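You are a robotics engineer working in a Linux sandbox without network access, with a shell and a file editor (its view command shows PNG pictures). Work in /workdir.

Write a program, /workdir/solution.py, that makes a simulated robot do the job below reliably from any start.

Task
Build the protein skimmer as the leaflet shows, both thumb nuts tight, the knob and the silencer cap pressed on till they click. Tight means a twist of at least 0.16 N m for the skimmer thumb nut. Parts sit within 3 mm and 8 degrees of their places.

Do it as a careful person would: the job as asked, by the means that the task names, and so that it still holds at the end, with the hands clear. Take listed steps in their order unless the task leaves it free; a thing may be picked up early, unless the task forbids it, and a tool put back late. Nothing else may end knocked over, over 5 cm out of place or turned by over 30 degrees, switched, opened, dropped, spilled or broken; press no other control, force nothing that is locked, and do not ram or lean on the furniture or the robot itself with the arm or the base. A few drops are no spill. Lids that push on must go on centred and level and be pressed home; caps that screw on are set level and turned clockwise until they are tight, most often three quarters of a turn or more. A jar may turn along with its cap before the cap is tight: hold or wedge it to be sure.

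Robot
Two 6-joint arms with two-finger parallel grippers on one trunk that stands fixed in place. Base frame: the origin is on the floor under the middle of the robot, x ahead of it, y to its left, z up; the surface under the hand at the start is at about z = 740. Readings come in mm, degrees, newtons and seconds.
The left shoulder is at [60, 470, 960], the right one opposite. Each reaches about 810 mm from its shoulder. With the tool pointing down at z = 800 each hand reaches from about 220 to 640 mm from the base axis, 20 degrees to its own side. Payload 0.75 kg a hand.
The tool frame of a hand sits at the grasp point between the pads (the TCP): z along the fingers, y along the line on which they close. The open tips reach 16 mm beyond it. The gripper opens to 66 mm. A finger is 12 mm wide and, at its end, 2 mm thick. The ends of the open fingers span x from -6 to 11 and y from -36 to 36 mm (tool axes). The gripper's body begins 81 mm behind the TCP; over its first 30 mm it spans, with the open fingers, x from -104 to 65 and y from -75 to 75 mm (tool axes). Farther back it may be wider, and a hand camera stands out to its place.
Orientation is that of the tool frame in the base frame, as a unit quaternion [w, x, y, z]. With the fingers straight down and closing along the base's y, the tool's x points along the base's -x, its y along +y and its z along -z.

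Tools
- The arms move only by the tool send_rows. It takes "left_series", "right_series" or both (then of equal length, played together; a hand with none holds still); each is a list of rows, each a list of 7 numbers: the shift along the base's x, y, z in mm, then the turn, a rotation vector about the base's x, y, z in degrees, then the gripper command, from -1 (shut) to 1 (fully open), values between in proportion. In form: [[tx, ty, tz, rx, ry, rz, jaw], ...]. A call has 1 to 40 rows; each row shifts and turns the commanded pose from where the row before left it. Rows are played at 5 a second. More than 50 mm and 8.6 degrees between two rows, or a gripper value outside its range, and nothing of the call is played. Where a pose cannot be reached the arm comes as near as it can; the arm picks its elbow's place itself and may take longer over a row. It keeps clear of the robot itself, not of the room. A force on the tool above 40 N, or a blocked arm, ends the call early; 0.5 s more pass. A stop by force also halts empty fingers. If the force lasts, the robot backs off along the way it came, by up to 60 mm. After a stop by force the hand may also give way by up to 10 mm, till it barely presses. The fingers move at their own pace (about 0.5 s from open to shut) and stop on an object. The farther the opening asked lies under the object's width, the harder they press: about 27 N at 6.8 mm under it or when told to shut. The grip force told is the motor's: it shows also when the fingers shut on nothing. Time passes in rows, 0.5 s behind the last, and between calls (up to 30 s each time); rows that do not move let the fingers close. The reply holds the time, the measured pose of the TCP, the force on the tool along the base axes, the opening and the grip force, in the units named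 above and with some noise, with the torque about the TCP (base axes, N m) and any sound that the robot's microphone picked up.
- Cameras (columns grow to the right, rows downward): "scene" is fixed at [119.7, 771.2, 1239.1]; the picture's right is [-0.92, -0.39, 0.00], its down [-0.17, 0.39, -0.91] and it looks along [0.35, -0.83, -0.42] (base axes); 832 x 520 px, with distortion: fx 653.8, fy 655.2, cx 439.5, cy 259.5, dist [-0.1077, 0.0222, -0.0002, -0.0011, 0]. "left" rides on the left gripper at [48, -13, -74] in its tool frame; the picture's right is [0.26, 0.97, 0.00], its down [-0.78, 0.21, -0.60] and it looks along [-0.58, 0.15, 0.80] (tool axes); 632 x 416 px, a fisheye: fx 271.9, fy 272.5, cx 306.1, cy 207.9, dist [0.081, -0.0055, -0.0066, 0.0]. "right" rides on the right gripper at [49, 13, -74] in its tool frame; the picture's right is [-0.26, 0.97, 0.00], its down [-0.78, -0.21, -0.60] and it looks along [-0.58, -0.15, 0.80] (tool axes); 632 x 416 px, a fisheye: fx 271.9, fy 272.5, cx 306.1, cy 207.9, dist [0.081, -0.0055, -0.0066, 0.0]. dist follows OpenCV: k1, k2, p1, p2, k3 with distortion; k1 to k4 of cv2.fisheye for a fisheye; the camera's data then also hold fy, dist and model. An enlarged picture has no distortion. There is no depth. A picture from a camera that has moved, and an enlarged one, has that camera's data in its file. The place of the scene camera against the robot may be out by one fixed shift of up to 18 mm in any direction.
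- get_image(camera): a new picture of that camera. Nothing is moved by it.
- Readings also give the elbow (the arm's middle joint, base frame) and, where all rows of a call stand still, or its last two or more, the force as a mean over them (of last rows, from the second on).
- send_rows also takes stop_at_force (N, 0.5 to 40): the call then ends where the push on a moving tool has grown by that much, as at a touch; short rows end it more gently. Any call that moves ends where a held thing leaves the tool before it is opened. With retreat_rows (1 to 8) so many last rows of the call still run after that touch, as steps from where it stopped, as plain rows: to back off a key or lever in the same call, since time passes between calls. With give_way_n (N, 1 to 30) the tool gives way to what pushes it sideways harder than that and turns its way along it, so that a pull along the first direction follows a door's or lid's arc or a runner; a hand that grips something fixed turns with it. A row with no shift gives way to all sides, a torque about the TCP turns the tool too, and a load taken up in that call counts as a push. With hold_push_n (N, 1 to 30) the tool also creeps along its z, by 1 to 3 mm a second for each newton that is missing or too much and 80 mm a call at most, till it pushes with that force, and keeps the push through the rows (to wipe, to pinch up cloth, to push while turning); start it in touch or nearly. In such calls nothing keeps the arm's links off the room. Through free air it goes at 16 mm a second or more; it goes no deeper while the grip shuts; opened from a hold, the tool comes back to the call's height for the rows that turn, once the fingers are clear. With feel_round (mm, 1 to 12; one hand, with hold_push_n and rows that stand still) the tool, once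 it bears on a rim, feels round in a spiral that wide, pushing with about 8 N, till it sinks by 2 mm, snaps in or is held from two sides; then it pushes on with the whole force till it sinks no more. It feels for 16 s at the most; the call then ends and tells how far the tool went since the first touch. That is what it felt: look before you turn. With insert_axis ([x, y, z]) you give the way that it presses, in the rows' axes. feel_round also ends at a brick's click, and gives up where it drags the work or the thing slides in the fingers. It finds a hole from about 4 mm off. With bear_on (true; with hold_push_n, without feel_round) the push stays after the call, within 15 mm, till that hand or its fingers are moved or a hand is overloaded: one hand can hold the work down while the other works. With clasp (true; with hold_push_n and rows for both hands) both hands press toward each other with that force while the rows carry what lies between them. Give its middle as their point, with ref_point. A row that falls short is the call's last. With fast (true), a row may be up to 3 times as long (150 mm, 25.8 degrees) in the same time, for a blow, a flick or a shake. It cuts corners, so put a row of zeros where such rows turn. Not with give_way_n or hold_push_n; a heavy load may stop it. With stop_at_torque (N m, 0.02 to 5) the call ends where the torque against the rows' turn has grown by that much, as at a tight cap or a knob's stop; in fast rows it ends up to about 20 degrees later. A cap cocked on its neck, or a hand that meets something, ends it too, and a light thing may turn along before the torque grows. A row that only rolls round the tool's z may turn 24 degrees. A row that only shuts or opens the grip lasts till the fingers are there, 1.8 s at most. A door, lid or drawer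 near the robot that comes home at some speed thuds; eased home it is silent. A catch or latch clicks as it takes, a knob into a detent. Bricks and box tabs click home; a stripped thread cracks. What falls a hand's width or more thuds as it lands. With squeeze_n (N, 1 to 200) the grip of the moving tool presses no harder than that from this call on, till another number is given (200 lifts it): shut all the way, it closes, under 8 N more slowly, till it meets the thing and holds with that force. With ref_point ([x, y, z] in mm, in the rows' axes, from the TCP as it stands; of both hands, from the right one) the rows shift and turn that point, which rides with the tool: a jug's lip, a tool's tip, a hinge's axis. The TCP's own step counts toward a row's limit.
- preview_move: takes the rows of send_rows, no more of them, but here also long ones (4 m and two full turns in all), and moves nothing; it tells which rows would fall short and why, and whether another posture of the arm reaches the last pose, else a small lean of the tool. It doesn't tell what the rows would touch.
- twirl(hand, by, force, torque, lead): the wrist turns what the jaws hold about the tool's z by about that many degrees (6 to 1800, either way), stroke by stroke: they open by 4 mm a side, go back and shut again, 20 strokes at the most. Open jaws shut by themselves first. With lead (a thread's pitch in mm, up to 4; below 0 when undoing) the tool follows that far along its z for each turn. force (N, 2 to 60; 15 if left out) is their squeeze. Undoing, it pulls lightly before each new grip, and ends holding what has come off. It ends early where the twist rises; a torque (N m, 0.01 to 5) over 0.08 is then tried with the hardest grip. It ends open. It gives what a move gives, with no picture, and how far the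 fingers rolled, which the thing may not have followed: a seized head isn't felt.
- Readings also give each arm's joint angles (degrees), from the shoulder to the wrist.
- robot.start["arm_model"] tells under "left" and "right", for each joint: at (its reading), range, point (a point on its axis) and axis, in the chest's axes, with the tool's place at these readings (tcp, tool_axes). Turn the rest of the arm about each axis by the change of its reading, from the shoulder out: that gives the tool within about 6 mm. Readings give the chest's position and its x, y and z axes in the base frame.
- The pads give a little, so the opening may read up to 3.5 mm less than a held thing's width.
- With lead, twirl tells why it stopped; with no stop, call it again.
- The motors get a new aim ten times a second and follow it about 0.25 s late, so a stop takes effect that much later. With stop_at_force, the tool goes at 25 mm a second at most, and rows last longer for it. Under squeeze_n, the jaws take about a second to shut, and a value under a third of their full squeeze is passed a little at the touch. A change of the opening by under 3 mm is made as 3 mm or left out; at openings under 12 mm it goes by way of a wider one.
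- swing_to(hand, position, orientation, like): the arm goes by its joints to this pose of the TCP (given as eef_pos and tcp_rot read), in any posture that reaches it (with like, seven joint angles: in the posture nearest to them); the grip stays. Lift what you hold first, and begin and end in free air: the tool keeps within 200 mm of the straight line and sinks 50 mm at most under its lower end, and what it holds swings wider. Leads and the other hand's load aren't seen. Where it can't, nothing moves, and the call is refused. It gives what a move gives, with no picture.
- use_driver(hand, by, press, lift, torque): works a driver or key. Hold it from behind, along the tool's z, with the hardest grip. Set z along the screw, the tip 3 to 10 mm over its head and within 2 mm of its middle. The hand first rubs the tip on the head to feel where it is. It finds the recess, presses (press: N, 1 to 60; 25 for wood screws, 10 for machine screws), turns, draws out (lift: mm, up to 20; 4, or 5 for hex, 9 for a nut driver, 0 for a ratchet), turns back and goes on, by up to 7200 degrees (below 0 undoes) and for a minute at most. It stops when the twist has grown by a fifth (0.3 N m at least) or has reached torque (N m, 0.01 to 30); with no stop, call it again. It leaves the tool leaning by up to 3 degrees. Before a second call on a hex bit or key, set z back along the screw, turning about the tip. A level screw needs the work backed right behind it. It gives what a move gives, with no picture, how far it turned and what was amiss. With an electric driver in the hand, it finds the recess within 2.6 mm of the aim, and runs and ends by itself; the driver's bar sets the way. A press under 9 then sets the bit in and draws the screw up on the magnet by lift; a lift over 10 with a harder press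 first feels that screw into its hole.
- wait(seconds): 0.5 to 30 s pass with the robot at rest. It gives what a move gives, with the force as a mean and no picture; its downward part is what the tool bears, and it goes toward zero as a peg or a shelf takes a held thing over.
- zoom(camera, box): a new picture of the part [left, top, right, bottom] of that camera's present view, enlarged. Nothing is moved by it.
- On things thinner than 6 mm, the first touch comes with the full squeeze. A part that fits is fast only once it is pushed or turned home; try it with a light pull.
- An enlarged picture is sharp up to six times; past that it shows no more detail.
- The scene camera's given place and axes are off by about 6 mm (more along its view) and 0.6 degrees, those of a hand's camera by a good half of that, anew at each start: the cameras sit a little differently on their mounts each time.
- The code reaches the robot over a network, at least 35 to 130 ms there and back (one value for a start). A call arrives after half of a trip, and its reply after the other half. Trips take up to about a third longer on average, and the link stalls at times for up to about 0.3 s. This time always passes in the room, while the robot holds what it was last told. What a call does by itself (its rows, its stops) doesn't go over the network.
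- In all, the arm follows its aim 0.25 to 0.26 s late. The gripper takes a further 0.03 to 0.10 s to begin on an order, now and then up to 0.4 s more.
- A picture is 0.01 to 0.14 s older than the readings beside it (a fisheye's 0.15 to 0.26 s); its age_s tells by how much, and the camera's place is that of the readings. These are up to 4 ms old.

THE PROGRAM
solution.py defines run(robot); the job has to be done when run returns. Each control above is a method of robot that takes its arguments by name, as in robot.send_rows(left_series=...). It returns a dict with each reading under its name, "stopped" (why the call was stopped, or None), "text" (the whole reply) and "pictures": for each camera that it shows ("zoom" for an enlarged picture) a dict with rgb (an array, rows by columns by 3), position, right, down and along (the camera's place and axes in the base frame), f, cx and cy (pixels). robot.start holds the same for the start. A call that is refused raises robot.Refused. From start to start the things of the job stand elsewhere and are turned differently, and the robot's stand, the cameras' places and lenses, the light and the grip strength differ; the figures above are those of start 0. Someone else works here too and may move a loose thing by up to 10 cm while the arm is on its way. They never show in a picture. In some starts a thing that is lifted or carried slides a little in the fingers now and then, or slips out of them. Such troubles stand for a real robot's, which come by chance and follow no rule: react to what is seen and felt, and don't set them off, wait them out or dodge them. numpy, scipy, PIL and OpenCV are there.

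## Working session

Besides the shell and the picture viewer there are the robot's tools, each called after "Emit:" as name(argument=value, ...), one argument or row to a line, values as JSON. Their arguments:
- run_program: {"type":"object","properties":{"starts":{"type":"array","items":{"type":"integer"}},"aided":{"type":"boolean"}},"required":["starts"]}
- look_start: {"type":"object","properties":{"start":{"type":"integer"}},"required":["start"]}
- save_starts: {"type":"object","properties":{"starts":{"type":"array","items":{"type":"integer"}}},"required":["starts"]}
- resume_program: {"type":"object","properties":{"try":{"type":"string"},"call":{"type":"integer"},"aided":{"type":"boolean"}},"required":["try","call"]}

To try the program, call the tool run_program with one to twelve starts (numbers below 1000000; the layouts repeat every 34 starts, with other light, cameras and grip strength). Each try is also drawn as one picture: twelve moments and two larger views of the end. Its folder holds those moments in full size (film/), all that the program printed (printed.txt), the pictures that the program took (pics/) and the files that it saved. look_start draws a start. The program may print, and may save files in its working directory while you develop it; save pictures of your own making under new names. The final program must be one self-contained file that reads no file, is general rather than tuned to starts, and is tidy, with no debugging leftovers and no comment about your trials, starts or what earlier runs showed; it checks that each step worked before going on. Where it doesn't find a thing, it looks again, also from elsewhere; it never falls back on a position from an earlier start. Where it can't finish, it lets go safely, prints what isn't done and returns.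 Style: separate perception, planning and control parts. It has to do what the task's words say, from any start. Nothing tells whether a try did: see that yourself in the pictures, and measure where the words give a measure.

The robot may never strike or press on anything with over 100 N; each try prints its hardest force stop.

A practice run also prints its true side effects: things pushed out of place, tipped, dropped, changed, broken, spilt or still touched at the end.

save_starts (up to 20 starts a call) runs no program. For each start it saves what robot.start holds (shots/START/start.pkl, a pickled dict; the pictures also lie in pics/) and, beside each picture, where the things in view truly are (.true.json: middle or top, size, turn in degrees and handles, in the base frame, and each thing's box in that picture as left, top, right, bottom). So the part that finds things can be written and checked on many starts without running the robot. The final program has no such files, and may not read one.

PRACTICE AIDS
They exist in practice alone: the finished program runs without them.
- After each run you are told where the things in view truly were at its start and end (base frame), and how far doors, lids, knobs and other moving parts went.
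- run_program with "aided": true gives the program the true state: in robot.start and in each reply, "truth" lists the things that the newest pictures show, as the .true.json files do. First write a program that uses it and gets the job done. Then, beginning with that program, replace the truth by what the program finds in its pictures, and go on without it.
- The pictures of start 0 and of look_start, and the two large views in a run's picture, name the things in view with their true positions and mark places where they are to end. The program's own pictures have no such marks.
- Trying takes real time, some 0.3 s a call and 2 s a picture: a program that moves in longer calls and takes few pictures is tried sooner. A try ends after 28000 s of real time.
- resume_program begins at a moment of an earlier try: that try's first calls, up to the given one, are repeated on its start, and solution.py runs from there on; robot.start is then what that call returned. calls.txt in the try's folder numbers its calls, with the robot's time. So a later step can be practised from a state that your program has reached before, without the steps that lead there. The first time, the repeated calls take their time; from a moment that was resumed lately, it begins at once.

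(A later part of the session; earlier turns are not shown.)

```bash
cd /workdir && cat src/f_eyes.py src/f_find.py
```

```text
# ======================================================================
# Perception: cameras
# ======================================================================

def camera_pose(data):
    U, _, V = np.linalg.svd(np.array([data["right"], data["down"], data["along"]]).T)
    return pose(data["position"], U @ V)


class Camera:
    """The fisheye camera on a hand."""

    SHARPEST_BOX = 100

    def __init__(self, robot, estimate, arm):
        self.robot, self.name, self.arm = robot, arm.side, arm
        self.lens = robot.start["pictures"][arm.side]
        self.size = np.array(self.lens["rgb"].shape[1::-1])
        self.frame = Frame(estimate, arm.tool, inv(arm.read_pose) @ camera_pose(self.lens), spreads(2.8, 2.8, 0.35, 0.35))
        on_table = self.pixels(lattice(range(260, 640, 15), range(-450, 451, 15), [TABLE_Z])).astype(int)
        columns, rows = on_table[np.all((on_table >= 0) & (on_table < self.size), axis=1)].T
        colours = self.lens["rgb"][rows, columns]
        self.table = commonest(colours[colours[:, 1] > 0.6 * np.percentile(colours[:, 1], 70)])

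    def pixels(self, points):
        """Where points of the room lie in the camera's own, distorted picture."""
        seen, lens = apply(inv(self.frame.T), points), self.lens
        out = np.minimum(np.arctan2(np.linalg.norm(seen[:, :2], axis=1), seen[:, 2])[:, None], 1.3)
        out = out * (1 + lens["dist"][0] * out ** 2 + lens["dist"][1] * out ** 4)
        return unit(seen[:, :2]) * out * lens["f"] + [lens["cx"], lens["cy"]]

    def take(self, points, margin=6):
        """An enlarged picture round some points of the room; None if they are out of view."""
        pixels = self.pixels(points)
        low, high = np.maximum(pixels.min(0) - margin, 0), np.minimum(pixels.max(0) + margin, self.size)
        if np.any(high - low < 2 * margin):
            return None
        lacking = np.maximum(self.SHARPEST_BOX - (high - low), 0) / 2
        low, high = np.maximum(low - lacking, 0), np.minimum(high + lacking, self.size)
        data = self.robot.zoom(camera=self.name, box=[int(v) for v in (*low, *high)])["pictures"]["zoom"]
        picture = Picture(data, self.table)
        if picture.table_share > 0.3:
            self.table = picture.table
        return picture


class Thing:
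    """A part of the kit, or a stand that parts lie on."""

    def __init__(self, name, kind, estimate):
        self.name, self.kind, self.solids = name, kind, SHAPES[kind]
        self.corners = bounds(self.solids)
        self.height = self.corners[:, 2].max()
        self.round = all(isinstance(solid, Lathe) for solid in self.solids)
        self.glassy = any(solid.material == GLASS for solid in self.solids)
        self.radius = self.corners[:, 0].max()
        self.frame = Frame(estimate, None, np.eye(4), spreads())
        self.located, self.secured, self.pushes, self.goal = False, False, 0, None

    @property
    def T(self):
        return self.frame.T

    def standing_spread(self, level):
        """How far off the pose of a thing that stands on the table may be."""
        return spreads(level, 0.1, 0.03, 0 if self.round else 0.7 * level)


class World:
    """The arms, the cameras and the things, and how pictures correct what is known of them."""

    def __init__(self, robot):
        self.estimate = estimate = Estimate()
        self.arms = [Arm(robot, side, estimate) for side in ("left", "right")]
        self.eyes = {arm: Camera(robot, estimate, arm) for arm in self.arms}
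        self.things = {name: Thing(name, name, estimate) for name in SHAPES if name != "thumb nut"}
        self.things.update({name: Thing(name, "thumb nut", estimate) for name in ("first nut", "second nut")})
        self.table = table_top(lattice((250, 750), (-500, 500)))

    def other(self, arm):
        return self.arms[arm is self.arms[0]]

    def located(self):
        lost = [thing.frame for thing in self.things.values() if not thing.located]
        return [thing for thing in self.things.values() if thing.located and not any(map(thing.frame.hangs_on, lost))]

    def holder(self, thing):
        return next((arm for arm in self.arms if thing.frame.parent is arm.tool), None)

    def held_by(self, arm):
        return [thing for thing in self.located() if self.holder(thing) is arm]

    def marks(self, part, host):
        """The things of the skimmer against which a part is measured."""
        base, plate = self.things["base"], self.things["cone plate"]
        return list(dict.fromkeys([plate if plate.frame.parent is base.frame and plate is not part else base, host]))

    def clicks(self):
        return sum(arm.clicks for arm in self.arms)

    def inland(self, points):
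        """How far points lie inside the table's edge."""
        sides = self.table[0].planes[np.abs(self.table[0].planes[:, 2]) < 0.5]
        return -(points[:, :2] @ sides[:, :2].T + sides[:, 3]).max(1)

    def thing_under(self, point, radius):
        """A thing on the table that reaches into a circle round a point, or None."""
        return next((thing for thing in self.located() if thing.frame.parent is None
                     and np.linalg.norm((apply(thing.T, cloud(thing.kind)) - point)[:, :2], axis=1).min() < radius), None)

    def jostle(self, thing, amount):
        """A thing may have shifted within its play, and so may all that it stands on."""
        for each in self.located():
            if each is thing or thing.frame.hangs_on(each.frame):
                play = spreads(0.1, 0.1, 0.1, 0 if each.round else 0.1) * (amount if each is thing else 0.5)
                sliding = each.standing_spread(0.3 * amount) * [1, 1, 0, 0, 0, 1]
                self.estimate.loosen(each.frame, play if each.frame.parent else sliding)

    def lose(self, thing):
        """All that is known of a thing is that it lies somewhere near where it was."""
        below = pose([*thing.T[:2, 3], TABLE_Z], rot_z(yaw_of(thing.T)))
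        self.estimate.put(thing.frame, None, below, thing.standing_spread(30))
        thing.located = thing.secured = False
        for arm in self.arms:
            arm.load = sum(GRIPS[held.kind].weight for held in self.held_by(arm))

    def slipped(self, arm, thing, amount):
        """A held thing may have slid or swung between the pads."""
        self.estimate.loosen(thing.frame, amount * np.array([1, 0.2, 1, 0.4 * DEG, 2 * DEG, 0.7 * DEG]), arm.T @ pose(PADS))

    def in_view(self, camera, picture, but):
        """What may hide a thing or show behind it: solids, their pose in the camera's axes, and whether that is fixed."""
        back = inv(camera.frame.T)
        placed = [(thing.solids, thing.T, not thing.frame.hangs_on(but)) for thing in self.located() if thing.frame is not but]
        for arm in self.arms:
            bodies = arm.bodies(arm.angles, None if arm.tool is but else arm.width, arm is not camera.arm)
            placed += [(solids, T, True) for solids, T in bodies]
        shown = [(self.table, back, True)]
        for solids, T, fixed in placed:
            corners = apply(back @ T, bounds(solids))
            pixels = picture.project(corners)
            if np.any(corners[:, 2] > 0) and np.all((pixels.max(0) > 0) & (pixels.min(0) < picture.size)):
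                shown.append((solids, back @ T, fixed))
        return shown

    def fit(self, camera, picture, solids, frame):
        guess, covariance = self.estimate.expected(frame, camera.frame)
        return Fit(picture, solids, guess, covariance, self.in_view(camera, picture, frame)).run()

    def accept(self, camera, fit, frame):
        """Takes a fit into the estimate, allowing for the faults of the shapes."""
        doubt = np.diag(spreads(0.06, 0.06, 0.04, 0.04) ** 2)
        doubt[:3, :3] += np.outer(fit.T[:3, 3], fit.T[:3, 3]) * 0.007 ** 2
        soften = np.linalg.inv(np.eye(6) + fit.information @ doubt)
        pull = fit.pull - fit.information @ twist_between(fit.guess, fit.T)
        self.estimate.observe(frame, camera.frame, fit.T, soften @ fit.information, soften @ pull)

    def picture(self, camera, points):
        if any(arm.unsettled for arm in self.arms):
            reply = camera.robot.wait(seconds=0.5)
            for arm in self.arms:
                arm.take(reply)
                arm.unsettled = False
        return camera.take(points)

    def look(self, camera, *things, around=None, least=0.3):
        """Measures things in one new picture; gives those that were seen well."""
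        if around is None:
            around = np.vstack([apply(thing.T, thing.corners) for thing in things])
        picture, seen = self.picture(camera, around), []
        for thing in things if picture is not None else ():
            fit = self.fit(camera, picture, thing.solids, thing.frame)
            if fit.quality > least and fit.count > 30:
                self.accept(camera, fit, thing.frame)
                seen.append(thing)
        return seen

    def measure(self, cameras, part, host, point):
        """Measures a part against the skimmer, from the working hand and from aside."""
        base, marks = self.things["base"], self.marks(part, host)
        around = np.vstack([apply(part.T, part.corners), point + lattice((-32, 32), (-32, 32), (-22, 5))])
        seen = []
        for watcher in cameras[1:]:
            seen += self.look(watcher, base) if base in marks else []
            seen += self.look(watcher, *(thing for thing in marks if thing is not base), part, around=around)
        seen += self.look(cameras[0], *marks, part, around=around)
        if not set(marks) & set(seen):
            raise Trouble(f"the {host.name} is not seen where it should be")
        if part not in seen:
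            raise Trouble(f"the {part.name} is not seen where it should be")

    def fit_fingers(self, arm):
        picture = self.picture(self.eyes[arm], apply(arm.T, [[4, -46, 16], [4, 46, 16], [-10, 0, -10]]))
        return self.fit(self.eyes[arm], picture, fingers(arm.width), arm.tool)


# ======================================================================
# Perception: finding things anywhere on the table
# ======================================================================

class View:
    """A picture that is kept, with its camera's pose and the part of it that the fingers leave free."""

    def __init__(self, camera, picture):
        self.picture, self.back = picture, inv(camera.frame.T)
        self.fingers = (fingers(camera.arm.width), self.back @ camera.arm.T, True)
        self.free = np.pad(np.ones(picture.size[::-1] - 6, np.float32), 3)
        self.free = self.without(apply(camera.arm.T, blade.corners) for blade in self.fingers[0][::3])

    def without(self, bodies):
        """The free pixels that none of some bodies covers; each is given by points of the room."""
        free = self.free.copy()
        for points in bodies:
            seen = apply(self.back, points)
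            if seen[:, 2].min() > 5:
                hull = cv2.convexHull(self.picture.project(seen).astype(np.int32))
                cv2.polylines(cv2.fillConvexPoly(free, hull, 0), [hull], True, 0, 7)
        return free

    def evidence(self):
        """For each material, how much each pixel looks like a thing made of it; glass shows as thin bluish lines."""
        image = self.picture.level(1.0)
        like = likeness(image)
        evidence = (like + 1 - like[..., TABLE, None]) / 2
        blueness = np.log(image + 0.03) @ np.array([-0.5, -0.5, 1], np.float32)
        lines = cv2.morphologyEx(blueness, cv2.MORPH_TOPHAT, np.ones((21, 21)))
        evidence[..., GLASS] = ramp(lines, 0.015, 0.07) * ramp(image.min(-1), 0.25, 0.4)
        evidence[..., TABLE] = like[..., TABLE]
        return (255 * evidence).astype(np.uint8)


class Chart:
    """Views laid over one another as a map from above."""

    CELL = 1.5
    CORNER, CELLS = np.array([150.0, -720.0]), (480, 960)

    def __init__(self, world, views):
        self.world, self.views = world, views

    def layer(self, material, height, known=()):
        """The mean evidence for a material at a height over the table, leaving out what known things cover."""
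        plane = np.array([[self.CELL, 0, self.CORNER[0]], [0, self.CELL, self.CORNER[1]], [0, 0, TABLE_Z + height], [0, 0, 1]])
        total, count = np.zeros((2, *self.CELLS[::-1]), np.float32)
        bodies = [apply(thing.T, solid.surface(10.0)) for thing in known for solid in thing.solids]
        for view in self.views:
            f, (cx, cy) = view.picture.f, view.picture.centre
            onto = np.array([[f, 0, cx], [0, f, cy], [0, 0, 1]]) @ view.back[:3] @ plane
            free = view.without(bodies)
            for sums, image in ((total, view.evidence[..., material] * free / 255), (count, free)):
                sums += cv2.warpPerspective(image, onto, self.CELLS, flags=cv2.INTER_LINEAR | cv2.WARP_INVERSE_MAP)
        return total / np.maximum(count, 1)

    def table(self):
        """As much of the table top as has been seen."""
        green = cv2.erode((self.layer(TABLE, 0) > 0.7).astype(np.uint8), np.ones((5, 5)))
        largest = max(cv2.findContours(green, cv2.RETR_EXTERNAL, cv2.CHAIN_APPROX_SIMPLE)[0], key=cv2.contourArea)
        return table_top(cv2.approxPolyDP(cv2.convexHull(largest), 3, True)[:, 0] * self.CELL + self.CORNER)

    def guesses(self, thing, most=4):
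        """Poses, clear of all that is located, at which the chart looks most like a thing seen from above."""
        body = thing.solids[0]
        height = body.a[body.a[:, 0] > 0.9 * body.radius, 1].max() if thing.round else body.high[2]
        known = [other for other in self.world.located() if other.kind not in RIDERS or body.material in (WOOD, GLASS)]
        layer = self.layer(body.material, height, known)
        on_table = ramp(cv2.blur(self.layer(TABLE, 0), (31, 31)), 0.2, 0.6) if body.material == GLASS else 1
        half = int(np.linalg.norm(thing.corners[:, :2], axis=1).max() / self.CELL) + 8
        cells = lattice([height], *[np.arange(-half, half + 1) * self.CELL] * 2)[:, ::-1]
        peaks = []
        for yaw in [0] if thing.round else np.radians(np.arange(0, 360, 6)):
            gap = body.distance(cells @ rot_z(yaw) - EZ).reshape(2 * half + 1, -1)
            inside, around = gap < 0, (gap > 1.5) & (gap < 9)
            match = cv2.filter2D(layer, -1, inside / inside.sum() - around / around.sum()) * on_table
            for _ in range(most):
                _, value, _, cell = cv2.minMaxLoc(match)
                peaks.append((value, pose([*np.multiply(cell, self.CELL) + self.CORNER, TABLE_Z], rot_z(yaw))))
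                cv2.circle(match, cell, 20, -1, -1)
        guesses = []
        for value, T in sorted(peaks, key=lambda peak: -peak[0]):
            if value > 0.15 and all(norm(twist_between(T, other) / spreads(30, 30, 60, 60)) > 1 for _, other in guesses):
                guesses.append((value, T))
        return guesses[:most]

    def test(self, solids, T, spread):
        """Fits a shape in the views that show it best; gives how well it suits them, and its mean pose."""
        shown = []
        for view in self.views:
            pixels = view.picture.project(apply(view.back @ T, surface(solids, 12.0)))
            free = view.free[tuple(pixels[view.picture.contains(pixels)].astype(int).T[::-1])]
            shown.append(free.sum() / len(pixels) + 0.01 * view.picture.f / norm((view.back @ T)[:3, 3]))
        qualities, twists = [], []
        for k in np.argsort(shown)[::-1][:3]:
            if shown[k] > max(0.5, max(shown) - 0.25):
                view = self.views[k]
                axes = both_parts(view.back[:3, :3])
                others = [(thing.solids, view.back @ thing.T, True) for thing in self.world.located()
                          if norm((thing.T - T)[:2, 3]) < 200]
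                fit = Fit(view.picture, solids, view.back @ T, axes * spread ** 2 @ axes.T,
                          [(self.world.table, view.back, True), view.fingers, *others]).run()
                qualities.append(fit.quality * (fit.count > 20) + 1e-6)
                twists.append(twist_between(T, inv(view.back) @ fit.T))
        if not qualities:
            return 0.0, T
        return np.mean(qualities), nudged(T, np.average(twists, 0, np.square(qualities)) * (spread > spreads(0, 1, 1, 0)))

    def rests(self, thing, T):
        """Poses, with their spreads, in which a thing may rest at a place: on the table, or on what stands there."""
        if self.world.inland(T[None, :3, 3])[0] > -15:
            yield T, thing.standing_spread(3)
        if thing.round and not thing.glassy and self.world.thing_under(T[:3, 3], thing.radius - 3):
            for height in (8, 16):
                yield raised(T, height), spreads(3, 2.5, 50 / thing.height, 0)

    def find(self, thing):
        """Locates a thing that stands on the table or on another thing, if the views show it."""
        riders = {self.world.things[name]: at for name, at in RIDERS.get(thing.kind, {}).items()}
        solids = thing.solids + [Lathe(solid.material, solid.a + [0, at[2]], at) for rider, at in riders.items()
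                                 for solid in rider.solids]
        best, estimate = 0.47 if thing.glassy else 0.62, self.world.estimate
        found = None
        for match, place in self.guesses(thing):
            for T, spread in self.rests(thing, place):
                quality, T = self.test(solids, T, np.maximum(spread, spreads(2.5, 1, 0.2, 0)))
                log('  guess', thing.name, '%.2f/%.2f' % (quality, match), T[:3, 3], '%.0f' % (yaw_of(T) / DEG))  #D
                if quality + 0.3 * match > best:
                    best, found = quality + 0.3 * match, (T, spread)
        if found:
            estimate.put(thing.frame, None, *found)
            thing.located = True
            for rider, at in riders.items():
                estimate.put(rider.frame, thing.frame, pose(at), spreads(1.5, 0.2, 0.5, 0))
                rider.located = True
```

```bash
cd /workdir && cat src/c_parts.py src/g_arm.py
```

```text
# ======================================================================
# The robot's hand and the parts of the kit, in mm; a part's origin is the middle of its underside
# ======================================================================

TABLE_Z = 740.0
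PLATFORM_X, PLATFORM_Z = 195.0, 845.0

PADS = np.array([3.55, 0.0, 13.6])
FULL_SQUEEZE = 200
HAND_BODY = [box(FINGER, *span, outlined=False) for span in (
    ((-21, 22), (-75, 75), (-104, -76)), ((-35, 35), (-45, 45), (-104, -91)), ((-35, 35), (-35, 35), (-215, -104)),
    ((-113, -35), (-24, 24), (-140, -98)))]
ARM_LINK = [rod(FINGER, 36, -25, 325, outlined=False)]


def table_top(corners):
    return [Block(TABLE, [(x, y, z) for x, y in corners for z in (TABLE_Z - 30, TABLE_Z)])]


@functools.lru_cache
def hand_camera(sign):
    return [box(FINGER, (22, 48), (-sign * 5, -sign * 22), (-94, -85), False),
            box(FINGER, (43, 68), (-sign * 1, -sign * 28), (-99, -70), False)]


@functools.lru_cache(maxsize=64)
def fingers(width):
    """The two fingers at an opening, in the tool's axes."""
    blade = (((-1.45, 8.55), (0.05, 1.7), 15.6), ((-19.3, 18.15), (4.95, 24.1), -34))
    bulge = (((-19, 18), (5, 24), -33), ((-23, 28), (5.5, 28), -43), ((-27, 31), (5.5, 29), -52),
             ((-27, 28), (5.5, 29), -60))
    root = (((-20, 22), (4, 29), -60), ((-20, 22), (4, 29), -76))
    return [Block(FINGER, [(x, side * (width / 2 + y), z) for xs, ys, z in piece for x in xs for y in ys], piece is blade)
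            for side in (1, -1) for piece in (blade, bulge, root)]


def tube(material, inner, outer, bottom, top):
    return Lathe(material, [(inner, bottom), (outer, bottom), (outer, top), (inner, top)])


def seal(inner, outer, c):
    return Lathe(BLACK, [(inner + c, 0), (outer - c, 0), (outer, c), (outer, 5 - c), (outer - c, 5), (inner + c, 5),
                         (inner, 5 - c), (inner, c)])


SHAPES = {
    "base": [
        Block(WHITE, [(sx * (89.8 - d), sy * (59.8 - d), z) for sx in (1, -1) for sy in (1, -1)
                      for d, z in ((1.9, 0), (0, 1.9), (0, 10.4), (1.6, 12))]),
        *[rod(WHITE, 6, 12, 127, (x, -10)) for x in (-66, 66)],
        *[Lathe(STEEL, [(0, 127), (3, 127), (3, 143), (1.9, 144), (0, 144)], (x, -10)) for x in (-66, 66)],
        Lathe(WHITE, [(20.75, 12), (25.2, 12), (25.2, 21.5), (23.7, 23), (22.25, 23), (20.75, 21.5)], (0, -10)),
        Lathe(BLUE, [(5.45, 12), (10.25, 12), (10.25, 26), (8.25, 26), (5.45, 23)], (-46, 36)),
        Lathe(RED, [(8.55, 12), (13.3, 12), (13.3, 26), (11.4, 26), (8.55, 23)], (46, 36))],
    "seal board": [box(WOOD, (-97, 72), (-35.5, 35.5), (0, 8)), box(WOOD, (-76.5, -4.5), (-8, 8), (8, 17)),
                   box(WOOD, (15, 66.5), (-6, 6), (8, 17))],
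    "pipe stand": [box(WOOD, (-51, 117.5), (-34.5, 34.5), (0, 8)), box(WOOD, (-46, 47), (-22, 22), (8, 40))],
    "pump": [Lathe(BLACK, [(0, 0), (19, 0), (20, 1), (20, 37), (16.4, 40), (5.95, 40), (5.95, 54.5), (4.5, 56), (0, 56)])],
    "large seal": [seal(25.87, 29.13, 0.65)],
    "bubble plate": [Lathe(RED, [(6.5, 0), (23.55, 0), (23.55, 10.5), (22.55, 11.5), (6.5, 11.5)])],
    "body tube": [tube(GLASS, 25.85, 29, 0, 110)],
    "cone plate": [
        box(RED, (-79.9, 79.9), (-35.8, 61.9), (0.1, 7.9)),
        Lathe(WHITE, [(11, 8), (29, 8), (18, 30.5), (18, 50), (15.55, 50), (14.4, 48.8), (14.4, 36), (11, 36)]),
        *[rod(RED, radius, 7, 7.92, at) for radius, at in ((3.75, (66, 0)), (3.75, (-66, 0)), (5.8, (-46, 46)),
                                                           (8.8, (46, 46)))]],
    "thumb nut": [Lathe(WHITE, [(3.4, 0), (8, 0), (8, 6), (12.55, 6), (12.55, 16), (11.5, 17), (3.4, 17)])],
    "air pipe": [Lathe(BLUE, [(2.75, 0), (4, 0), (5, 1), (5, 144), (4, 145), (2.75, 145)])],
    "outlet pipe": [Lathe(WHITE, [(5.5, 0), (7, 0), (8, 1), (8, 149), (7, 150), (5.5, 150)])],
    "silencer": [Lathe(BLUE, [(5.4, 0), (8.9, 0), (8.9, 9.7), (15, 14.2), (15, 16), (18.5, 19.3), (18.5, 27), (15, 27),
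                              (15, 35.6), (11.9, 35.6), (11.9, 16), (0, 16), (0, 12), (5.4, 12)])],
    "knob": [Lathe(BLACK, [(8.3, 0), (14.25, 0), (14.25, 11.3), (13.85, 11.8), (13.85, 15.6), (11.8, 17.7), (0, 17.7),
                           (0, 12), (8.3, 12)])],
    "foam": [Lathe(YELLOW, [(0, 0), (9.8, 0), (11.2, 1.4), (11.2, 30.5), (9.7, 32), (0, 32)])],
    "silencer cap": [Lathe(WHITE, [(15.4, 0), (18.5, 0), (18.5, 24), (16.5, 26), (0, 26), (0, 22), (15.4, 22)])],
    "neck tube": [tube(GLASS, 11.15, 14, 0, 63.6)],
    "small seal": [seal(14.55, 19.05, 0.8)],
    "collection cup": [tube(RED, 14.65, 29.05, 0, 3), tube(GLASS, 26, 29.05, 3, 59.7), tube(GLASS, 14.65, 17.3, 3, 21.7)],
    "cup lid": [Lathe(RED, [(0, 0), (23.2, 0), (25.2, 2), (25.2, 6), (30, 6), (30, 9), (29, 10), (0, 10)]),
                Lathe(WHITE, [(0, 10), (9, 10), (9, 24), (7, 26), (0, 26)])],
}

RIDERS = {"seal board": {"large seal": (-40, 0, 17), "small seal": (40, 0, 17)},
          "pipe stand": {"outlet pipe": (-25, 0, 8), "air pipe": (25, 0, 8)}}


@functools.lru_cache
def cloud(kind):
    return surface(SHAPES[kind], 5.0)


class Grip(NamedTuple):
    """Where the pads take a part: across its middle, or across its wall at a radius."""
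    height: float
    width: float
    wall: float = 0.0
    lift: float = 25.0
    force: float = FULL_SQUEEZE
    centre: tuple = (0, 0)
    ledge: tuple = ()
    weight: float = 0.0


GRIPS = {
    "base": Grip(17, 50.3, centre=(0, -10), weight=4.2), "large seal": Grip(4.3, 3.1, wall=27.6, ledge=(52, 5)),
    "pump": Grip(30, 40), "bubble plate": Grip(7, 47.1), "body tube": Grip(99, 58),
    "cone plate": Grip(41, 36, weight=1.3), "thumb nut": Grip(10, 25.1),
    "air pipe": Grip(136, 10, lift=52), "outlet pipe": Grip(140, 16, lift=52), "silencer": Grip(24, 37, lift=40),
    "knob": Grip(10, 28.3), "foam": Grip(26, 22.4, force=12), "silencer cap": Grip(17, 37), "neck tube": Grip(54, 28),
    "small seal": Grip(4.3, 4.4, wall=16.8, ledge=(31.4, 5)), "collection cup": Grip(50, 58.1),
    "cup lid": Grip(19, 18, ledge=(40, 10)),
}


class Finish(NamedTuple):
    """How deep and how near the middle a part lies once it has entered, the least and most force that push it home,
    and the depth from which it stays by itself."""
    depth: float
    leeway: float
    forces: tuple = ()
    hold: float = 2.0


FINISHES = {"set": Finish(2.2, 5, (5, 15)), "press": Finish(2.2, 5, (30, 35)), "click": Finish(0.4, 1.9, (30, 35)),
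            "slip on": Finish(0.8, 1.5, (20, 30), 0.3), "screw": Finish(0.4, 1.9)}


class Step(NamedTuple):
    """A part goes to a seat in its host's axes; the gates are the heights above the seat at which it must enter."""
    part: str
    host: str
    seat: tuple
    gates: tuple
    finish: str = "set"
    loose_host: bool = False


LEAFLET = [
    Step("large seal", "base", (0, -10, 12), (11,), "slip on"),
    Step("pump", "base", (0, -10, 12), (11,)),
    Step("bubble plate", "pump", (0, 0, 40), (16,)),
    Step("body tube", "base", (0, -10, 17), (47, 6)),
    Step("cone plate", "base", (0, -10, 127), (17,)),
    Step("first nut", "base", (-66, -10, 135), (9,), "screw"),
    Step("second nut", "base", (66, -10, 135), (9,), "screw"),
    Step("air pipe", "base", (-46, 36, 12), (123, 14), "press"),
    Step("outlet pipe", "base", (46, 36, 12), (123, 14), "press"),
    Step("silencer", "air pipe", (0, 0, 133), (12,)),
    Step("knob", "outlet pipe", (0, 0, 138), (12,), "click"),
    Step("foam", "silencer", (0, 0, 16), (19.6,)),
    Step("silencer cap", "silencer", (0, 0, 27), (21, 8.6), "click"),
    Step("neck tube", "cone plate", (0, 0, 36), (14,)),
    Step("small seal", "neck tube", (0, 0, 14), (49.6,), "slip on", loose_host=True),
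    Step("collection cup", "neck tube", (0, 0, 19), (44.6,)),
    Step("cup lid", "collection cup", (0, 0, 53.2), (6.5,), "press"),
]


# ======================================================================
# Control: one soft arm
# ======================================================================

class Trouble(Exception):
    """A step did not go as planned."""


class Stopped(Trouble):
    """The robot ended a move early."""


class Arm:
    """Moves a tool to true poses, making up for the sag and friction of the joints."""

    OPEN = 66.0
    STIFFNESS = np.array([43, 265, 227, 10.4, 37, 10.4]) * 1000
    PLAY = spreads(0.25, 0.25, 0.06, 0.1)

    def __init__(self, robot, side, estimate):
        self.robot, self.side, self.estimate = robot, side, estimate
        self.sign = 1 if side == "left" else -1
        self.origin = np.round(np.add(robot.start["chest position"], robot.start["arm_model"][side]["point"][1]))
        self.shoulder = Frame(estimate, None, pose(self.origin + 4 * EX), spreads(3, 1.5, 0.3, 0.3))
        self.joints = Joints(estimate, self.shoulder)
        self.tool = Frame(estimate, self.joints, np.eye(4), self.PLAY)
        self.opening, self.push, self.load, self.extra_sag = self.OPEN, 0.0, 0.0, np.zeros(6)
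        self.clicks, self.most_squeeze = 0, FULL_SQUEEZE
        self.take(robot.start)
        self.last_aim, self.command, self.unsettled = self.joints.read, forward(self.joints.read), False

    @property
    def T(self):
        return self.tool.T

    @property
    def angles(self):
        return self.joints.angles

    def bodies(self, q, width=OPEN, with_camera=True):
        """The solids of the hand and the links at some joint angles, with their poses; no width leaves out the fingers."""
        joints = apply(self.shoulder.T, chain(q)[0])
        hand = HAND_BODY + hand_camera(self.sign) * with_camera + ([] if width is None else fingers(width))
        links = [(ARM_LINK, pose(a, turn_onto(EZ, unit(b - a)))) for a, b in zip(joints[1:3], joints[2:4])]
        return [(hand, self.pose_at(q)), *links]

    def take(self, reply):
        """Notes the readings of a reply."""
        self.text, self.stopped = reply["text"], reply["stopped"]
        self.clicks += any(sound in (reply.get("heard") or "") for sound in ("snap", "click"))
        self.width = reply[f"{self.side}_grip_width"]
        self.force = np.array(reply[f"{self.side}_force"])
        self.torque = np.array(reply[f"{self.side}_ft_torque"])
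        q = np.radians(np.delete(reply[f"{self.side}_joint angles"], 2))
        q[[0, 3, 5]] *= -self.sign
        self.read_pose = pose(reply[f"{self.side}_eef_pos"], from_quaternion(reply[f"{self.side}_tcp_rot"]))
        self.take_pose(self.read_pose, q)

    def take_pose(self, T, q):
        """Sharpens joint angles by a read pose of the tool."""
        weights = 1 / spreads(0.07, 0.07, 0.04, 0.04)
        A = np.vstack([jacobian(q) * weights[:, None], np.eye(6) / (0.035 * DEG)])
        b = np.concatenate([twist_between(forward(q), shifted(T, -self.origin)) * weights, np.zeros(6)])
        q = q + np.linalg.lstsq(A, b, rcond=None)[0]
        self.estimate.fade(self.tool, 0.96 * math.exp(-norm(q - self.joints.read) / 0.3), self.PLAY)
        self.joints.read = q
        self.joints.correct()

    def solve(self, T, limits=True):
        """The true joint angles for a true pose of the tool, or None."""
        return inverse(inv(self.shoulder.T) @ T @ inv(self.tool.local), limits)

    def pose_at(self, q):
        return self.shoulder.T @ forward(q) @ self.tool.local

    def azimuth(self, point):
        return math.atan2(point[1] - self.origin[1], point[0] - self.origin[0])

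    def sag(self, q):
        by_load = -self.load * jacobian(q)[2] / self.STIFFNESS
        return np.radians([0, 0.17, 0.16, 1.0, 0.5, 0]) * weight_torques(q) + by_load + self.extra_sag

    def friction(self, q):
        return np.radians([0.26, 0.11 * max(weight_torques(q)[1], 4), 0.48, 0.17, 0.12, 0.18])

    def aim(self, q, coming_from):
        """What the motors must be told so that the joints come to rest at true angles."""
        return q - self.joints.offsets - self.sag(q) + self.friction(q) * np.tanh((q - coming_from) / (0.02 * DEG))

    def send(self, aims, **options):
        """Plays motor aims as rows, rounded as the robot rounds them, adding rows where aims lie too far apart."""
        rows, jaw = [], float(np.clip(2 * self.opening / self.OPEN - 1, -1, 1))
        for aim in aims:
            target = forward(aim)
            step = twist_between(self.command, target)
            for left in range(int(max(norm(step[:3]) / 49, norm(step[3:]) / (8.5 * DEG))) + 1, 0, -1):
                row = twist_between(self.command, target) / left / spreads(1, 1, 1, 1)
                row = [*row[:3].round(1).tolist(), *row[3:].round(2).tolist()]
                self.command = nudged(self.command, row * spreads(1, 1, 1, 1))
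                rows.append([*row, jaw])
        self.last_aim, self.unsettled = aims[-1], True
        for first in range(0, len(rows), 40):
            self.take(self.robot.send_rows(**{f"{self.side}_series": rows[first:first + 40]}, **options))
            if self.stopped or "out of reach" in self.text:
                why = self.stopped or f"the {self.side} arm fell short"
                self.anchor()
                raise Stopped(why)

    def anchor(self):
        """Tells the arm outright to stay where it is, so that the pose that rows count from is known."""
        self.last_aim, self.push, self.unsettled = self.aim(self.angles, self.angles), 0.0, True
        self.command = forward(self.last_aim)
        self.take(self.robot.swing_to(hand=self.side, position=(self.command[:3, 3] + self.origin).tolist(),
                                      orientation=[float(v) for v in to_quaternion(self.command[:3, :3])]))

    def follow(self, path, push=0.0, **options):
        """Goes through true joint angles, one to a row; to push down, each joint is bent as far as that force bends it."""
        pushes = np.linspace(self.push, push, len(path) + 1)[1:]
        self.push = push
        self.send([self.aim(q, before) - force * jacobian(q)[2] / self.STIFFNESS
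                   for before, q, force in zip([self.angles, *path], path, pushes)], **options)

    def swing(self, *stations):
        """Goes through joint angles by the joints, easing into the last; a heavy load goes at half the pace."""
        path, stride = [], spreads(42, 42, 7.6, 7.6) / (2 if self.load > 2 else 1)
        for a, b in zip([self.angles, *stations], stations):
            for count in range(int(np.abs(b - a).max() / (9 * DEG)) + 1, 80):
                poses = [forward(a + (b - a) * k / count) for k in range(count + 1)]
                steps = np.array([twist_between(A, B) for A, B in zip(poses, poses[1:])]) / stride
                if np.linalg.norm(steps.reshape(-1, 3), axis=1).max() < 1:
                    break
            path += [a + (b - a) * (k + 1) / count for k in range(count)]
        before = [self.angles, *path][-2]
        self.extra_sag = 0.5 * self.extra_sag
        self.follow(path[:-1] + [before + (path[-1] - before) * share for share in (0.65, 0.93, 1)])

    def straight(self, start, end, step):
        """Joint angles along a straight line between two poses of the tool."""
        twist = twist_between(start, end)
        count = int(max(norm(twist[:3]) / step, norm(twist[3:]) / (7 * DEG))) + 1
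        path = [self.solve(nudged(start, twist * (k + 1) / count), limits=False) for k in range(count)]
        if any(q is None for q in path):
            raise Trouble(f"the {self.side} arm cannot reach along its way")
        return path

    def move(self, T, step=15.0, **options):
        self.follow(self.straight(self.T, T, step), **options)

    def settle(self, T, level=0.5, height=1.0, tries=9):
        """Corrects the tool's place until the readings put it at a pose."""
        for count in range(tries):
            miss = twist_between(self.T, T)
            if max(norm(miss[:2]) / level, abs(miss[2]) / height) < 1 + 0.12 * count:
                return
            if count == 1 and norm(miss[:3]) > 2.5:
                self.anchor()
                log('  anchored', miss / U6)  #D
            self.move(T)
            if count > 1 and min(norm(miss[:3]), norm(twist_between(self.T, T)[:3])) > 5:
                self.relax()
                raise Trouble(f"the {self.side} hand met something")
            error = np.clip(self.angles - self.solve(T, limits=False), -DEG, DEG)
            self.extra_sag = 0.95 * self.extra_sag + (0.2 + 0.25 * np.abs(error) / DEG) * error

    def grip(self, opening, **options):
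        """Opens or shuts the fingers while the arm stays; a soft part that gives way may end the first calls early."""
        self.opening = opening
        for _ in range(3):
            with contextlib.suppress(Stopped):
                return self.send([self.last_aim], **options)
        return self.send([self.last_aim], **options)

    def squeeze(self, force):
        """Shuts the fingers with at most some force."""
        self.grip(0, **({} if force == self.most_squeeze else {"squeeze_n": force}))
        self.most_squeeze = force

    def relax(self):
        """Takes the strain out of the joints where they are."""
        self.follow([self.angles] * 2)
```

```bash
cd /workdir && cat src/d_edges.py src/e_world.py
```

```text
# ======================================================================
# Perception: pictures, colours and the fit of an outline to a picture
# ======================================================================

def ramp(value, zero, one):
    return np.clip((value - zero) / (one - zero), 0, 1)


def tint(colours):
    """How green and how warm colours are."""
    return np.log(colours + 1.0) @ np.array([[-0.5, 0.4], [1.0, 0.0], [-0.5, -0.4]])


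def commonest(colours):
    """The colour of the tint that most of some colours share."""
    alike = max(cKDTree(tint(colours)).query_ball_point(tint(colours), 0.025), key=len)
    return np.median(colours[alike], axis=0)


class Picture:
    """An undistorted picture with its colours balanced on the table top, at any coarseness."""

    TABLE_COLOUR = np.array([0.88, 1.0, 0.82], np.float32)
    CONTRAST = np.array([[0.33, 0.34, 0.33], [-1.4, 2.8, -1.4], [1.2, 0.0, -1.2]], np.float32)

    def __init__(self, data, usual_table):
        self.rgb = data["rgb"]
        self.f, self.centre = data["f"], np.array([data["cx"], data["cy"]])
        self.size = np.array(self.rgb.shape[1::-1])
        small = cv2.resize(self.rgb, (64, 64), interpolation=cv2.INTER_AREA).reshape(-1, 3)
        alike = (np.linalg.norm(tint(small) - tint(usual_table), axis=1) < 0.04) & (small[:, 1] > 50)
        self.table_share = alike.mean()
        self.table = np.percentile(small[alike], 60, axis=0) if self.table_share > 0.1 else usual_table
        self.balanced = (self.rgb * (self.TABLE_COLOUR / self.table)).astype(np.float32)
        self.levels = {}

    def level(self, scale):
        """The picture shrunk by a factor."""
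        if scale not in self.levels:
            image = self.balanced
            if scale > 1:
                image = cv2.resize(image, None, fx=1 / scale, fy=1 / scale, interpolation=cv2.INTER_AREA)
            image = cv2.GaussianBlur(image, (0, 0), 0.7)
            self.levels[scale] = image
        return self.levels[scale]

    def project(self, points):
        return points[..., :2] / np.maximum(points[..., 2:], 1e-3) * self.f + self.centre

    def rays(self, pixels):
        return unit(np.c_[(pixels - self.centre) / self.f, np.ones(len(pixels))])

    def contains(self, pixels, margin=0):
        return np.all((pixels > margin) & (pixels < self.size - 1 - margin), axis=-1)


def likeness(colours):
    """How much balanced colours look like each material, from 0 to 1, along a new last axis."""
    r, g, b = np.moveaxis(np.log(colours + 0.03), -1, 0)
    green, warm, light = g - (r + b) / 2, r - b, colours.max(-1)
    grey = ramp(np.abs(warm), 0.42, 0.28) * ramp(r - g, 0.25, 0.15)
    like = np.zeros(colours.shape[:-1] + (FINGER + 1,), np.float32)
    like[..., TABLE] = ramp(green, 0.072, 0.122) * grey * ramp(light, 0.15, 0.3)
    like[..., WHITE] = ramp(green, 0.132, 0.082) * grey * ramp(light, 0.35, 0.5)
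    like[..., RED] = ramp(r - g, 0.25, 0.45) * ramp(green, -0.04, -0.12)
    like[..., BLUE] = ramp(warm, -0.3, -0.55)
    like[..., YELLOW] = ramp(g - b, 0.55, 0.8) * ramp(green, 0.1, 0.2)
    like[..., BLACK] = like[..., FINGER] = ramp(light, 0.6, 0.38) * ramp(np.abs(warm), 0.7, 0.45)
    like[..., WOOD] = ramp(warm, 0.25, 0.38) * ramp(np.abs(green - 0.04), 0.14, 0.08) * ramp(light, 0.25, 0.4)
    return like


KNOWN_COLOUR = np.isin(np.arange(FINGER + 1), (TABLE, WHITE, RED, BLUE, YELLOW, BLACK, WOOD, FINGER))


class Outline:
    """The edge points that a shape shows in a picture, with the materials expected on their two sides."""

    def __init__(self, picture, solids, T, others, scale=1.0, most=450):
        eye = inv(T)[:3, 3]
        rows = []
        for k, solid in enumerate(solids):
            if solid.outlined:
                reach = max(norm(eye - np.clip(eye, solid.low, solid.high)), 40.0)
                for points, tangents, f0, f1 in solid.outline(eye, max(5, 2.5 * scale) * reach / picture.f):
                    rows.append(np.c_[points, tangents, np.tile([k, f0, f1, solid.material], (len(points), 1))])
        rows = np.vstack(rows)
        seen = apply(T, rows[:, :3])
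        rows = rows[(seen[:, 2] > 5) & picture.contains(picture.project(seen), 3 * scale)]
        rows = rows[spread(len(rows), 4 * most)]
        seen = apply(T, rows[:, :3])
        pixels = picture.project(seen)
        along = unit(picture.project(seen + 0.01 * rows[:, 3:6] @ T[:3, :3].T) - pixels)
        normals = np.c_[-along[:, 1], along[:, 0]]
        offsets = np.array([-0.3, 0.3, -2.0 * scale, 2.0 * scale])
        rays = picture.rays((pixels + offsets[:, None, None] * normals).reshape(-1, 2))
        depth, material, owner, face = (a.reshape(4, -1) for a in cast_rays([(solids, T), *others], rays))
        own = (owner[:2] == rows[:, 6]) & ((face[:2] == rows[:, 7]) | (face[:2] == rows[:, 8]))
        glass = rows[:, 9] == GLASS
        visible = np.where(glass, (depth[:2] > np.linalg.norm(seen, axis=1) - 1.5).all(0),
                           own.any(0) & ((owner[0] != owner[1]) | (face[0] != face[1])))
        clean = (material[0] == material[2]) & (material[1] == material[3])
        contour = (material[2] != material[3]) & KNOWN_COLOUR[material[2:]].any(0) & ~glass
        contour &= ~np.isin(material[2:], (BLACK, FINGER)).all(0)
        keep = np.flatnonzero(visible & clean)
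        keep = keep[spread(len(keep), most)]
        self.points, self.normals = rows[keep, :3], normals[keep]
        self.sides, self.contour, self.glass = material[2:, keep], contour[keep], glass[keep]
        self.weights = np.where(self.contour, 1.0, np.where(self.glass, 0.7, 0.35))

    def __len__(self):
        return len(self.points)

    def jacobian(self, picture, T):
        """Pixels that each point moves along its normal for a twist of the shape, in the camera's axes."""
        seen = apply(T, self.points)
        n = self.normals * picture.f / seen[:, 2:]
        pull = np.c_[n, -(n * seen[:, :2]).sum(1) / seen[:, 2]]
        return np.c_[pull, np.cross(seen - T[:3, 3], pull)]

    def strength(self, step):
        """From 0 to 1, how clear an edge a step in colour is; one row for each point."""
        soft = np.where(self.glass, 0.035, 0.07)[:, None]
        return step ** 2 / (step ** 2 + soft ** 2)

    def agreement(self, first_before, first_after, second_before, second_after):
        """From 0 to 1, how well the change of material across an edge is the expected one."""
        change = np.maximum(first_before - first_after, second_after - second_before)
        both = (first_before - first_after + second_after - second_before) / 2
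        agree = np.where(KNOWN_COLOUR[self.sides].all(0)[:, None], (change + both) / 2, change)
        return np.where(self.contour[:, None], np.clip(0.15 + 1.1 * agree, 0, 1), 1)


def spread(count, most):
    """At most so many indices, evenly spread."""
    return np.arange(count) if count <= most else (np.arange(most) * (count / most)).astype(int)


def colour_step(before, after):
    return np.linalg.norm((after - before) @ Picture.CONTRAST.T, axis=-1)


class Fit:
    """A shape's pose in a camera's axes as one picture shows it."""

    def __init__(self, picture, solids, guess, spread_of_guess, others):
        self.picture, self.solids, self.others = picture, solids, others
        self.guess, self.T = guess, guess
        self.covariance = spread_of_guess + np.diag([0.02] * 3 + [1e-6] * 3)
        self.prior = np.linalg.inv(self.covariance)
        self.quality, self.count = 0.0, 0
        self.information, self.pull = np.zeros((6, 6)), np.zeros(6)

    def outline(self, T, scale, most=450):
        """The outline at a pose; what is not fixed to the camera shifts along with the shape."""
        moved = T @ inv(self.guess)
        others = [(solids, P if fixed else moved @ P) for solids, P, fixed in self.others]
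        return Outline(self.picture, self.solids, T, others, scale, most)

    def candidates(self, budget=6000, most=4):
        """The best poses on a grid over what is uncertain, and the coarseness at which they were sought."""
        outline = self.outline(self.guess, 1.0, 160)
        if len(outline) < 8:
            return [], 1.0
        root = np.linalg.cholesky(self.covariance)
        _, moves, ways = np.linalg.svd(outline.jacobian(self.picture, self.guess) @ root, full_matrices=False)
        moves = np.maximum(moves / math.sqrt(len(outline)), 1e-6)
        for scale in SCALES:
            counts = np.floor(3.2 * moves / (1.3 * scale) + 0.3)
            if np.prod(2 * counts + 1) <= 2 * budget:
                break
        axes = [np.arange(-n, n + 1) * 1.3 * scale / m for n, m in zip(counts, moves)]
        grid = np.stack(np.meshgrid(*axes), -1).reshape(-1, 6)
        grid = grid[np.linalg.norm(grid, axis=1) < 3.6]
        twists = grid @ ways @ root.T
        scores = self.score(outline, twists, scale) - 0.004 * (grid ** 2).sum(1)
        best = []
        floor = 0.75 * scores.max()
        while len(best) < most and scores.max() > floor:
            k = scores.argmax()
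            best.append(nudged(self.guess, twists[k]))
            scores[np.linalg.norm((grid - grid[k]) * moves, axis=1) < 2.8 * scale] = -np.inf
        return best, scale

    def score(self, outline, twists, scale):
        seen = apply(self.guess, outline.points)
        levers = np.cross(np.eye(3)[None], (seen - self.guess[:3, 3])[:, None])
        motion = np.concatenate([np.tile(np.eye(3), (len(seen), 1, 1)), levers], axis=1).astype(np.float32)
        pixels = self.picture.project(seen[:, None].astype(np.float32) + twists.astype(np.float32) @ motion)
        return edge_score(self.picture, outline, pixels, outline.normals[:, None], scale)

    def edges(self, outline, T, scale, reach):
        """Along each normal: where the picture has edges, and how well each suits the point."""
        centre = (self.picture.project(apply(T, outline.points)) + 0.5) / scale - 0.5
        steps = np.arange(-reach - 3, reach + 4)
        line = centre[:, None] + steps[None, :, None] * outline.normals[:, None]
        sideways = outline.normals[:, None, ::-1] * [1, -1]
        image = self.picture.level(scale)
        colours = sum(cv2.remap(image, (line + k * sideways).astype(np.float32), None, cv2.INTER_LINEAR,
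                                borderMode=cv2.BORDER_REPLICATE) for k in (-1.5, 0, 1.5)) / 3
        step = colour_step(colours[:, :-2], colours[:, 2:])
        left, middle, right = step[:, 1:-3], step[:, 2:-2], step[:, 3:-1]
        like, row = likeness(colours), np.arange(len(outline))
        first, second = like[row, :, outline.sides[0]], like[row, :, outline.sides[1]]
        suits = outline.strength(middle / (colours[:, 3:-3].mean(-1) + 0.15))
        suits = suits * outline.agreement(first[:, :-6], first[:, 6:], second[:, :-6], second[:, 6:])
        suits = suits * ((middle >= left) & (middle > right)) * (middle / (middle.max(1, keepdims=True) + 1e-9)) ** 0.25
        where = steps[3:-3] + np.clip(0.5 * (right - left) / np.maximum(2 * middle - left - right, 1e-9), -0.5, 0.5)
        return where * scale, suits

    def refine(self, T, scale, outline):
        """Pulls the outline, which may be a little too stout or slim, onto the edges near it.

        Gives the pose and the share of the outline that found an edge."""
        where, suits = self.edges(outline, T, scale, 5)
        J = outline.jacobian(self.picture, T)
        per_mm = np.linalg.norm(J[:, :3], axis=1)
        outward = outline.points * [1, 1, 0] * 0.12 / bounds(self.solids)[:, :2].max()
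        swell = (J[:, :3] * (outward @ T[:3, :3].T)).sum(1)
        variance = (0.35 * scale) ** 2 + (0.08 * per_mm) ** 2
        tolerance = np.maximum(0.9 * scale, 0.22 * per_mm)
        offset, twist, row = twist_between(self.guess, T), np.zeros(6), np.arange(len(outline))
        for width in (3.0, 2.2, 1.6, 1.2, 1.0, 1.0):
            miss = (where - (J @ twist)[:, None]) / (width * tolerance[:, None])
            belief = suits * np.exp(-0.5 * miss ** 2)
            pick = belief.argmax(1)
            found = belief[row, pick] * outline.weights
            weights = found / variance * min(1.0, 30 / max(found.sum(), 1e-6))
            weighted = weights[:, None] * (J - np.outer(swell, weights * swell @ J) / (1 + weights @ swell ** 2))
            information, pull = weighted.T @ J, weighted.T @ where[row, pick]
            twist = np.linalg.solve(information + self.prior, pull - self.prior @ offset)
        self.information, self.pull = information, pull + information @ offset
        return nudged(T, twist), found.sum() / outline.weights.sum()

    def run(self):
        starts, scale = self.candidates()
        scales = [s for s in SCALES if s <= scale][::-2]
        scales = [scale] * 2 + scales[1:] + [1.0] * (1 + (scales[-1] > 1))
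        for k, scale in enumerate(scales):
            ranked = []
            for T in starts:
                outline = self.outline(T, scale, 450 if scale == 1 else 250)
                if len(outline) >= 8:
                    ranked.append(self.refine(self.refine(T, scale, outline)[0], scale, outline) + (len(outline),))
                elif scale > 1:
                    ranked.append((T, 0.0, 0))
            ranked.sort(key=lambda entry: -entry[1])
            if not ranked:
                self.quality, self.count = 0.0, 0
                return self
            self.T, self.quality, self.count = ranked[0]
            starts = [T for T, quality, _ in ranked[:max(1, min(3 - k, len(scales) - k - 1))] if quality >= 0.8 * self.quality]
        return self


SCALES = (1.0, 1.4, 2.0, 2.8, 4.0, 5.6, 8.0, 11.0, 16.0, 22.0)


def edge_score(picture, outline, pixels, normals, scale):
    """How well an outline suits the picture at each of many placings; pixels is points by placings by 2."""
    image = picture.level(scale)
    height, width = image.shape[:2]
    colours = image.reshape(-1, 3)
    index = []
    for side in (-1.3, 1.3):
        at = (pixels + 0.5) / scale + side * normals
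        index.append(np.clip(at[..., 1], 0, height - 1).astype(int) * width + np.clip(at[..., 0], 0, width - 1).astype(int))
    used, place = np.zeros(len(colours), bool), np.zeros(len(colours), int)
    used[index[0]] = used[index[1]] = True
    place[used] = np.arange(used.sum())
    colours, before, after = colours[used], place[index[0]], place[index[1]]
    like, light = likeness(colours), colours.mean(1)
    first, second = outline.sides[0][:, None], outline.sides[1][:, None]
    suits = outline.strength(colour_step(colours[before], colours[after]) / ((light[before] + light[after]) / 2 + 0.15))
    suits *= outline.agreement(like[before, first], like[after, first], like[before, second], like[after, second])
    return outline.weights @ suits / outline.weights.sum()


# ======================================================================
# Perception: one estimate of the arms' errors, the cameras and all things
# ======================================================================

def spreads(level=0.0, height=0.0, tilt=0.0, turn=0.0):
    """Standard deviations of a twist, from millimetres and degrees."""
    return np.array([level, level, height, tilt * DEG, tilt * DEG, turn * DEG])


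def both_parts(R):
    """A rotation as it acts on twists."""
    return np.kron(np.eye(2), R)


class Frame:
    """A pose in its parent's axes, or in the room's if it has none."""

    def __init__(self, estimate, parent, local, spread):
        self.parent, self.local = parent, local
        self.slot = estimate.add(self, spread)

    @property
    def T(self):
        return pose_of(self.parent) @ self.local

    def hangs_on(self, other):
        return self.parent is not None and (self.parent is other or self.parent.hangs_on(other))

    def motion(self):
        """The frame's twist in the room for each of its six errors."""
        return both_parts(pose_of(self.parent)[:3, :3])

    def correct(self, change):
        self.local = nudged(self.local, change)


def pose_of(frame):
    return np.eye(4) if frame is None else frame.T


class Joints(Frame):
    """An arm's tool as its joints place it: each joint reads wrong by a fixed angle."""

    def __init__(self, estimate, shoulder):
        super().__init__(estimate, shoulder, np.eye(4), np.radians([0.8, 0.4, 0.4, 2.2, 2.0, 2.6]))
        self.read, self.offsets = np.zeros(6), np.zeros(6)

    @property
    def angles(self):
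        return self.read + self.offsets

    def motion(self):
        return super().motion() @ jacobian(self.angles)

    def correct(self, change=0.0):
        self.offsets = self.offsets + change
        self.local = forward(self.angles)


class Estimate:
    """A Kalman filter over frames that hang on one another."""

    def __init__(self):
        self.frames, self.P = [], np.zeros((0, 0))

    def add(self, frame, spread):
        slot = slice(len(self.P), len(self.P) + 6)
        self.P = np.pad(self.P, (0, 6))
        self.P[slot, slot] = np.diag(spread ** 2)
        self.frames.append(frame)
        return slot

    def sensitivity(self, frame, point):
        H = np.zeros((6, len(self.P)))
        while frame is not None:
            motion = frame.motion()
            motion[:3] += np.cross(motion[3:].T, point - frame.T[:3, 3]).T
            H[:, frame.slot], frame = motion, frame.parent
        return H

    def relative(self, frame, observer):
        """The frame's pose in the observer's axes, and how that depends on all errors."""
        T, back = frame.T, inv(pose_of(observer))
        H = self.sensitivity(frame, T[:3, 3]) - self.sensitivity(observer, T[:3, 3])
        return back @ T, both_parts(back[:3, :3]) @ H

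    def expected(self, frame, observer):
        """The frame's pose in the observer's axes, and its covariance."""
        T, H = self.relative(frame, observer)
        return T, H @ self.P @ H.T

    def observe(self, frame, observer, seen, information, pull=0.0):
        """Takes in that the frame lies at a pose in the observer's axes, as surely as the information says."""
        done = np.zeros(len(self.P))
        for _ in range(3):
            T, H = self.relative(frame, observer)
            gain = self.P @ H.T @ np.linalg.inv(np.eye(6) + information @ H @ self.P @ H.T)
            change = gain @ (pull + information @ (twist_between(T, seen) + H @ done)) - done
            for each in self.frames:
                each.correct(change[each.slot])
            done += change
            if np.abs(change.reshape(-1, 6) / spreads(1, 1, 0.3, 0.3)).max() < 1:
                break
        self.P = self.P - gain @ information @ H @ self.P
        self.P = (self.P + self.P.T) / 2

    def attach(self, frame, parent):
        """From now on the frame moves with another one."""
        frame.local, H = self.relative(frame, parent)
        frame.parent = parent
        self.P[frame.slot] = H @ self.P
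        self.P[:, frame.slot] = self.P @ H.T

    def loosen(self, frame, spread, about=None):
        """The frame may have moved: the spread is in the axes and about the origin of a pose, or the frame's own."""
        about = frame.T if about is None else about
        motion = both_parts(about[:3, :3]) * spread
        motion[:3] += np.cross(motion[3:].T, frame.T[:3, 3] - about[:3, 3]).T
        motion = frame.motion().T @ motion
        self.P[frame.slot, frame.slot] += motion @ motion.T

    def fade(self, frame, kept, spread):
        """Forgets part of what is known of a frame that strays round its parent."""
        frame.local = nudged(np.eye(4), kept * twist_between(np.eye(4), frame.local))
        self.P[frame.slot] *= kept
        self.P[:, frame.slot] *= kept
        self.P[frame.slot, frame.slot] += np.diag(spread ** 2) * (1 - kept ** 2)

    def put(self, frame, parent, local, spread):
        """Forgets where the frame was, and starts anew from a guess."""
        self.fade(frame, 0.0, spread)
        frame.parent, frame.local = parent, local
```

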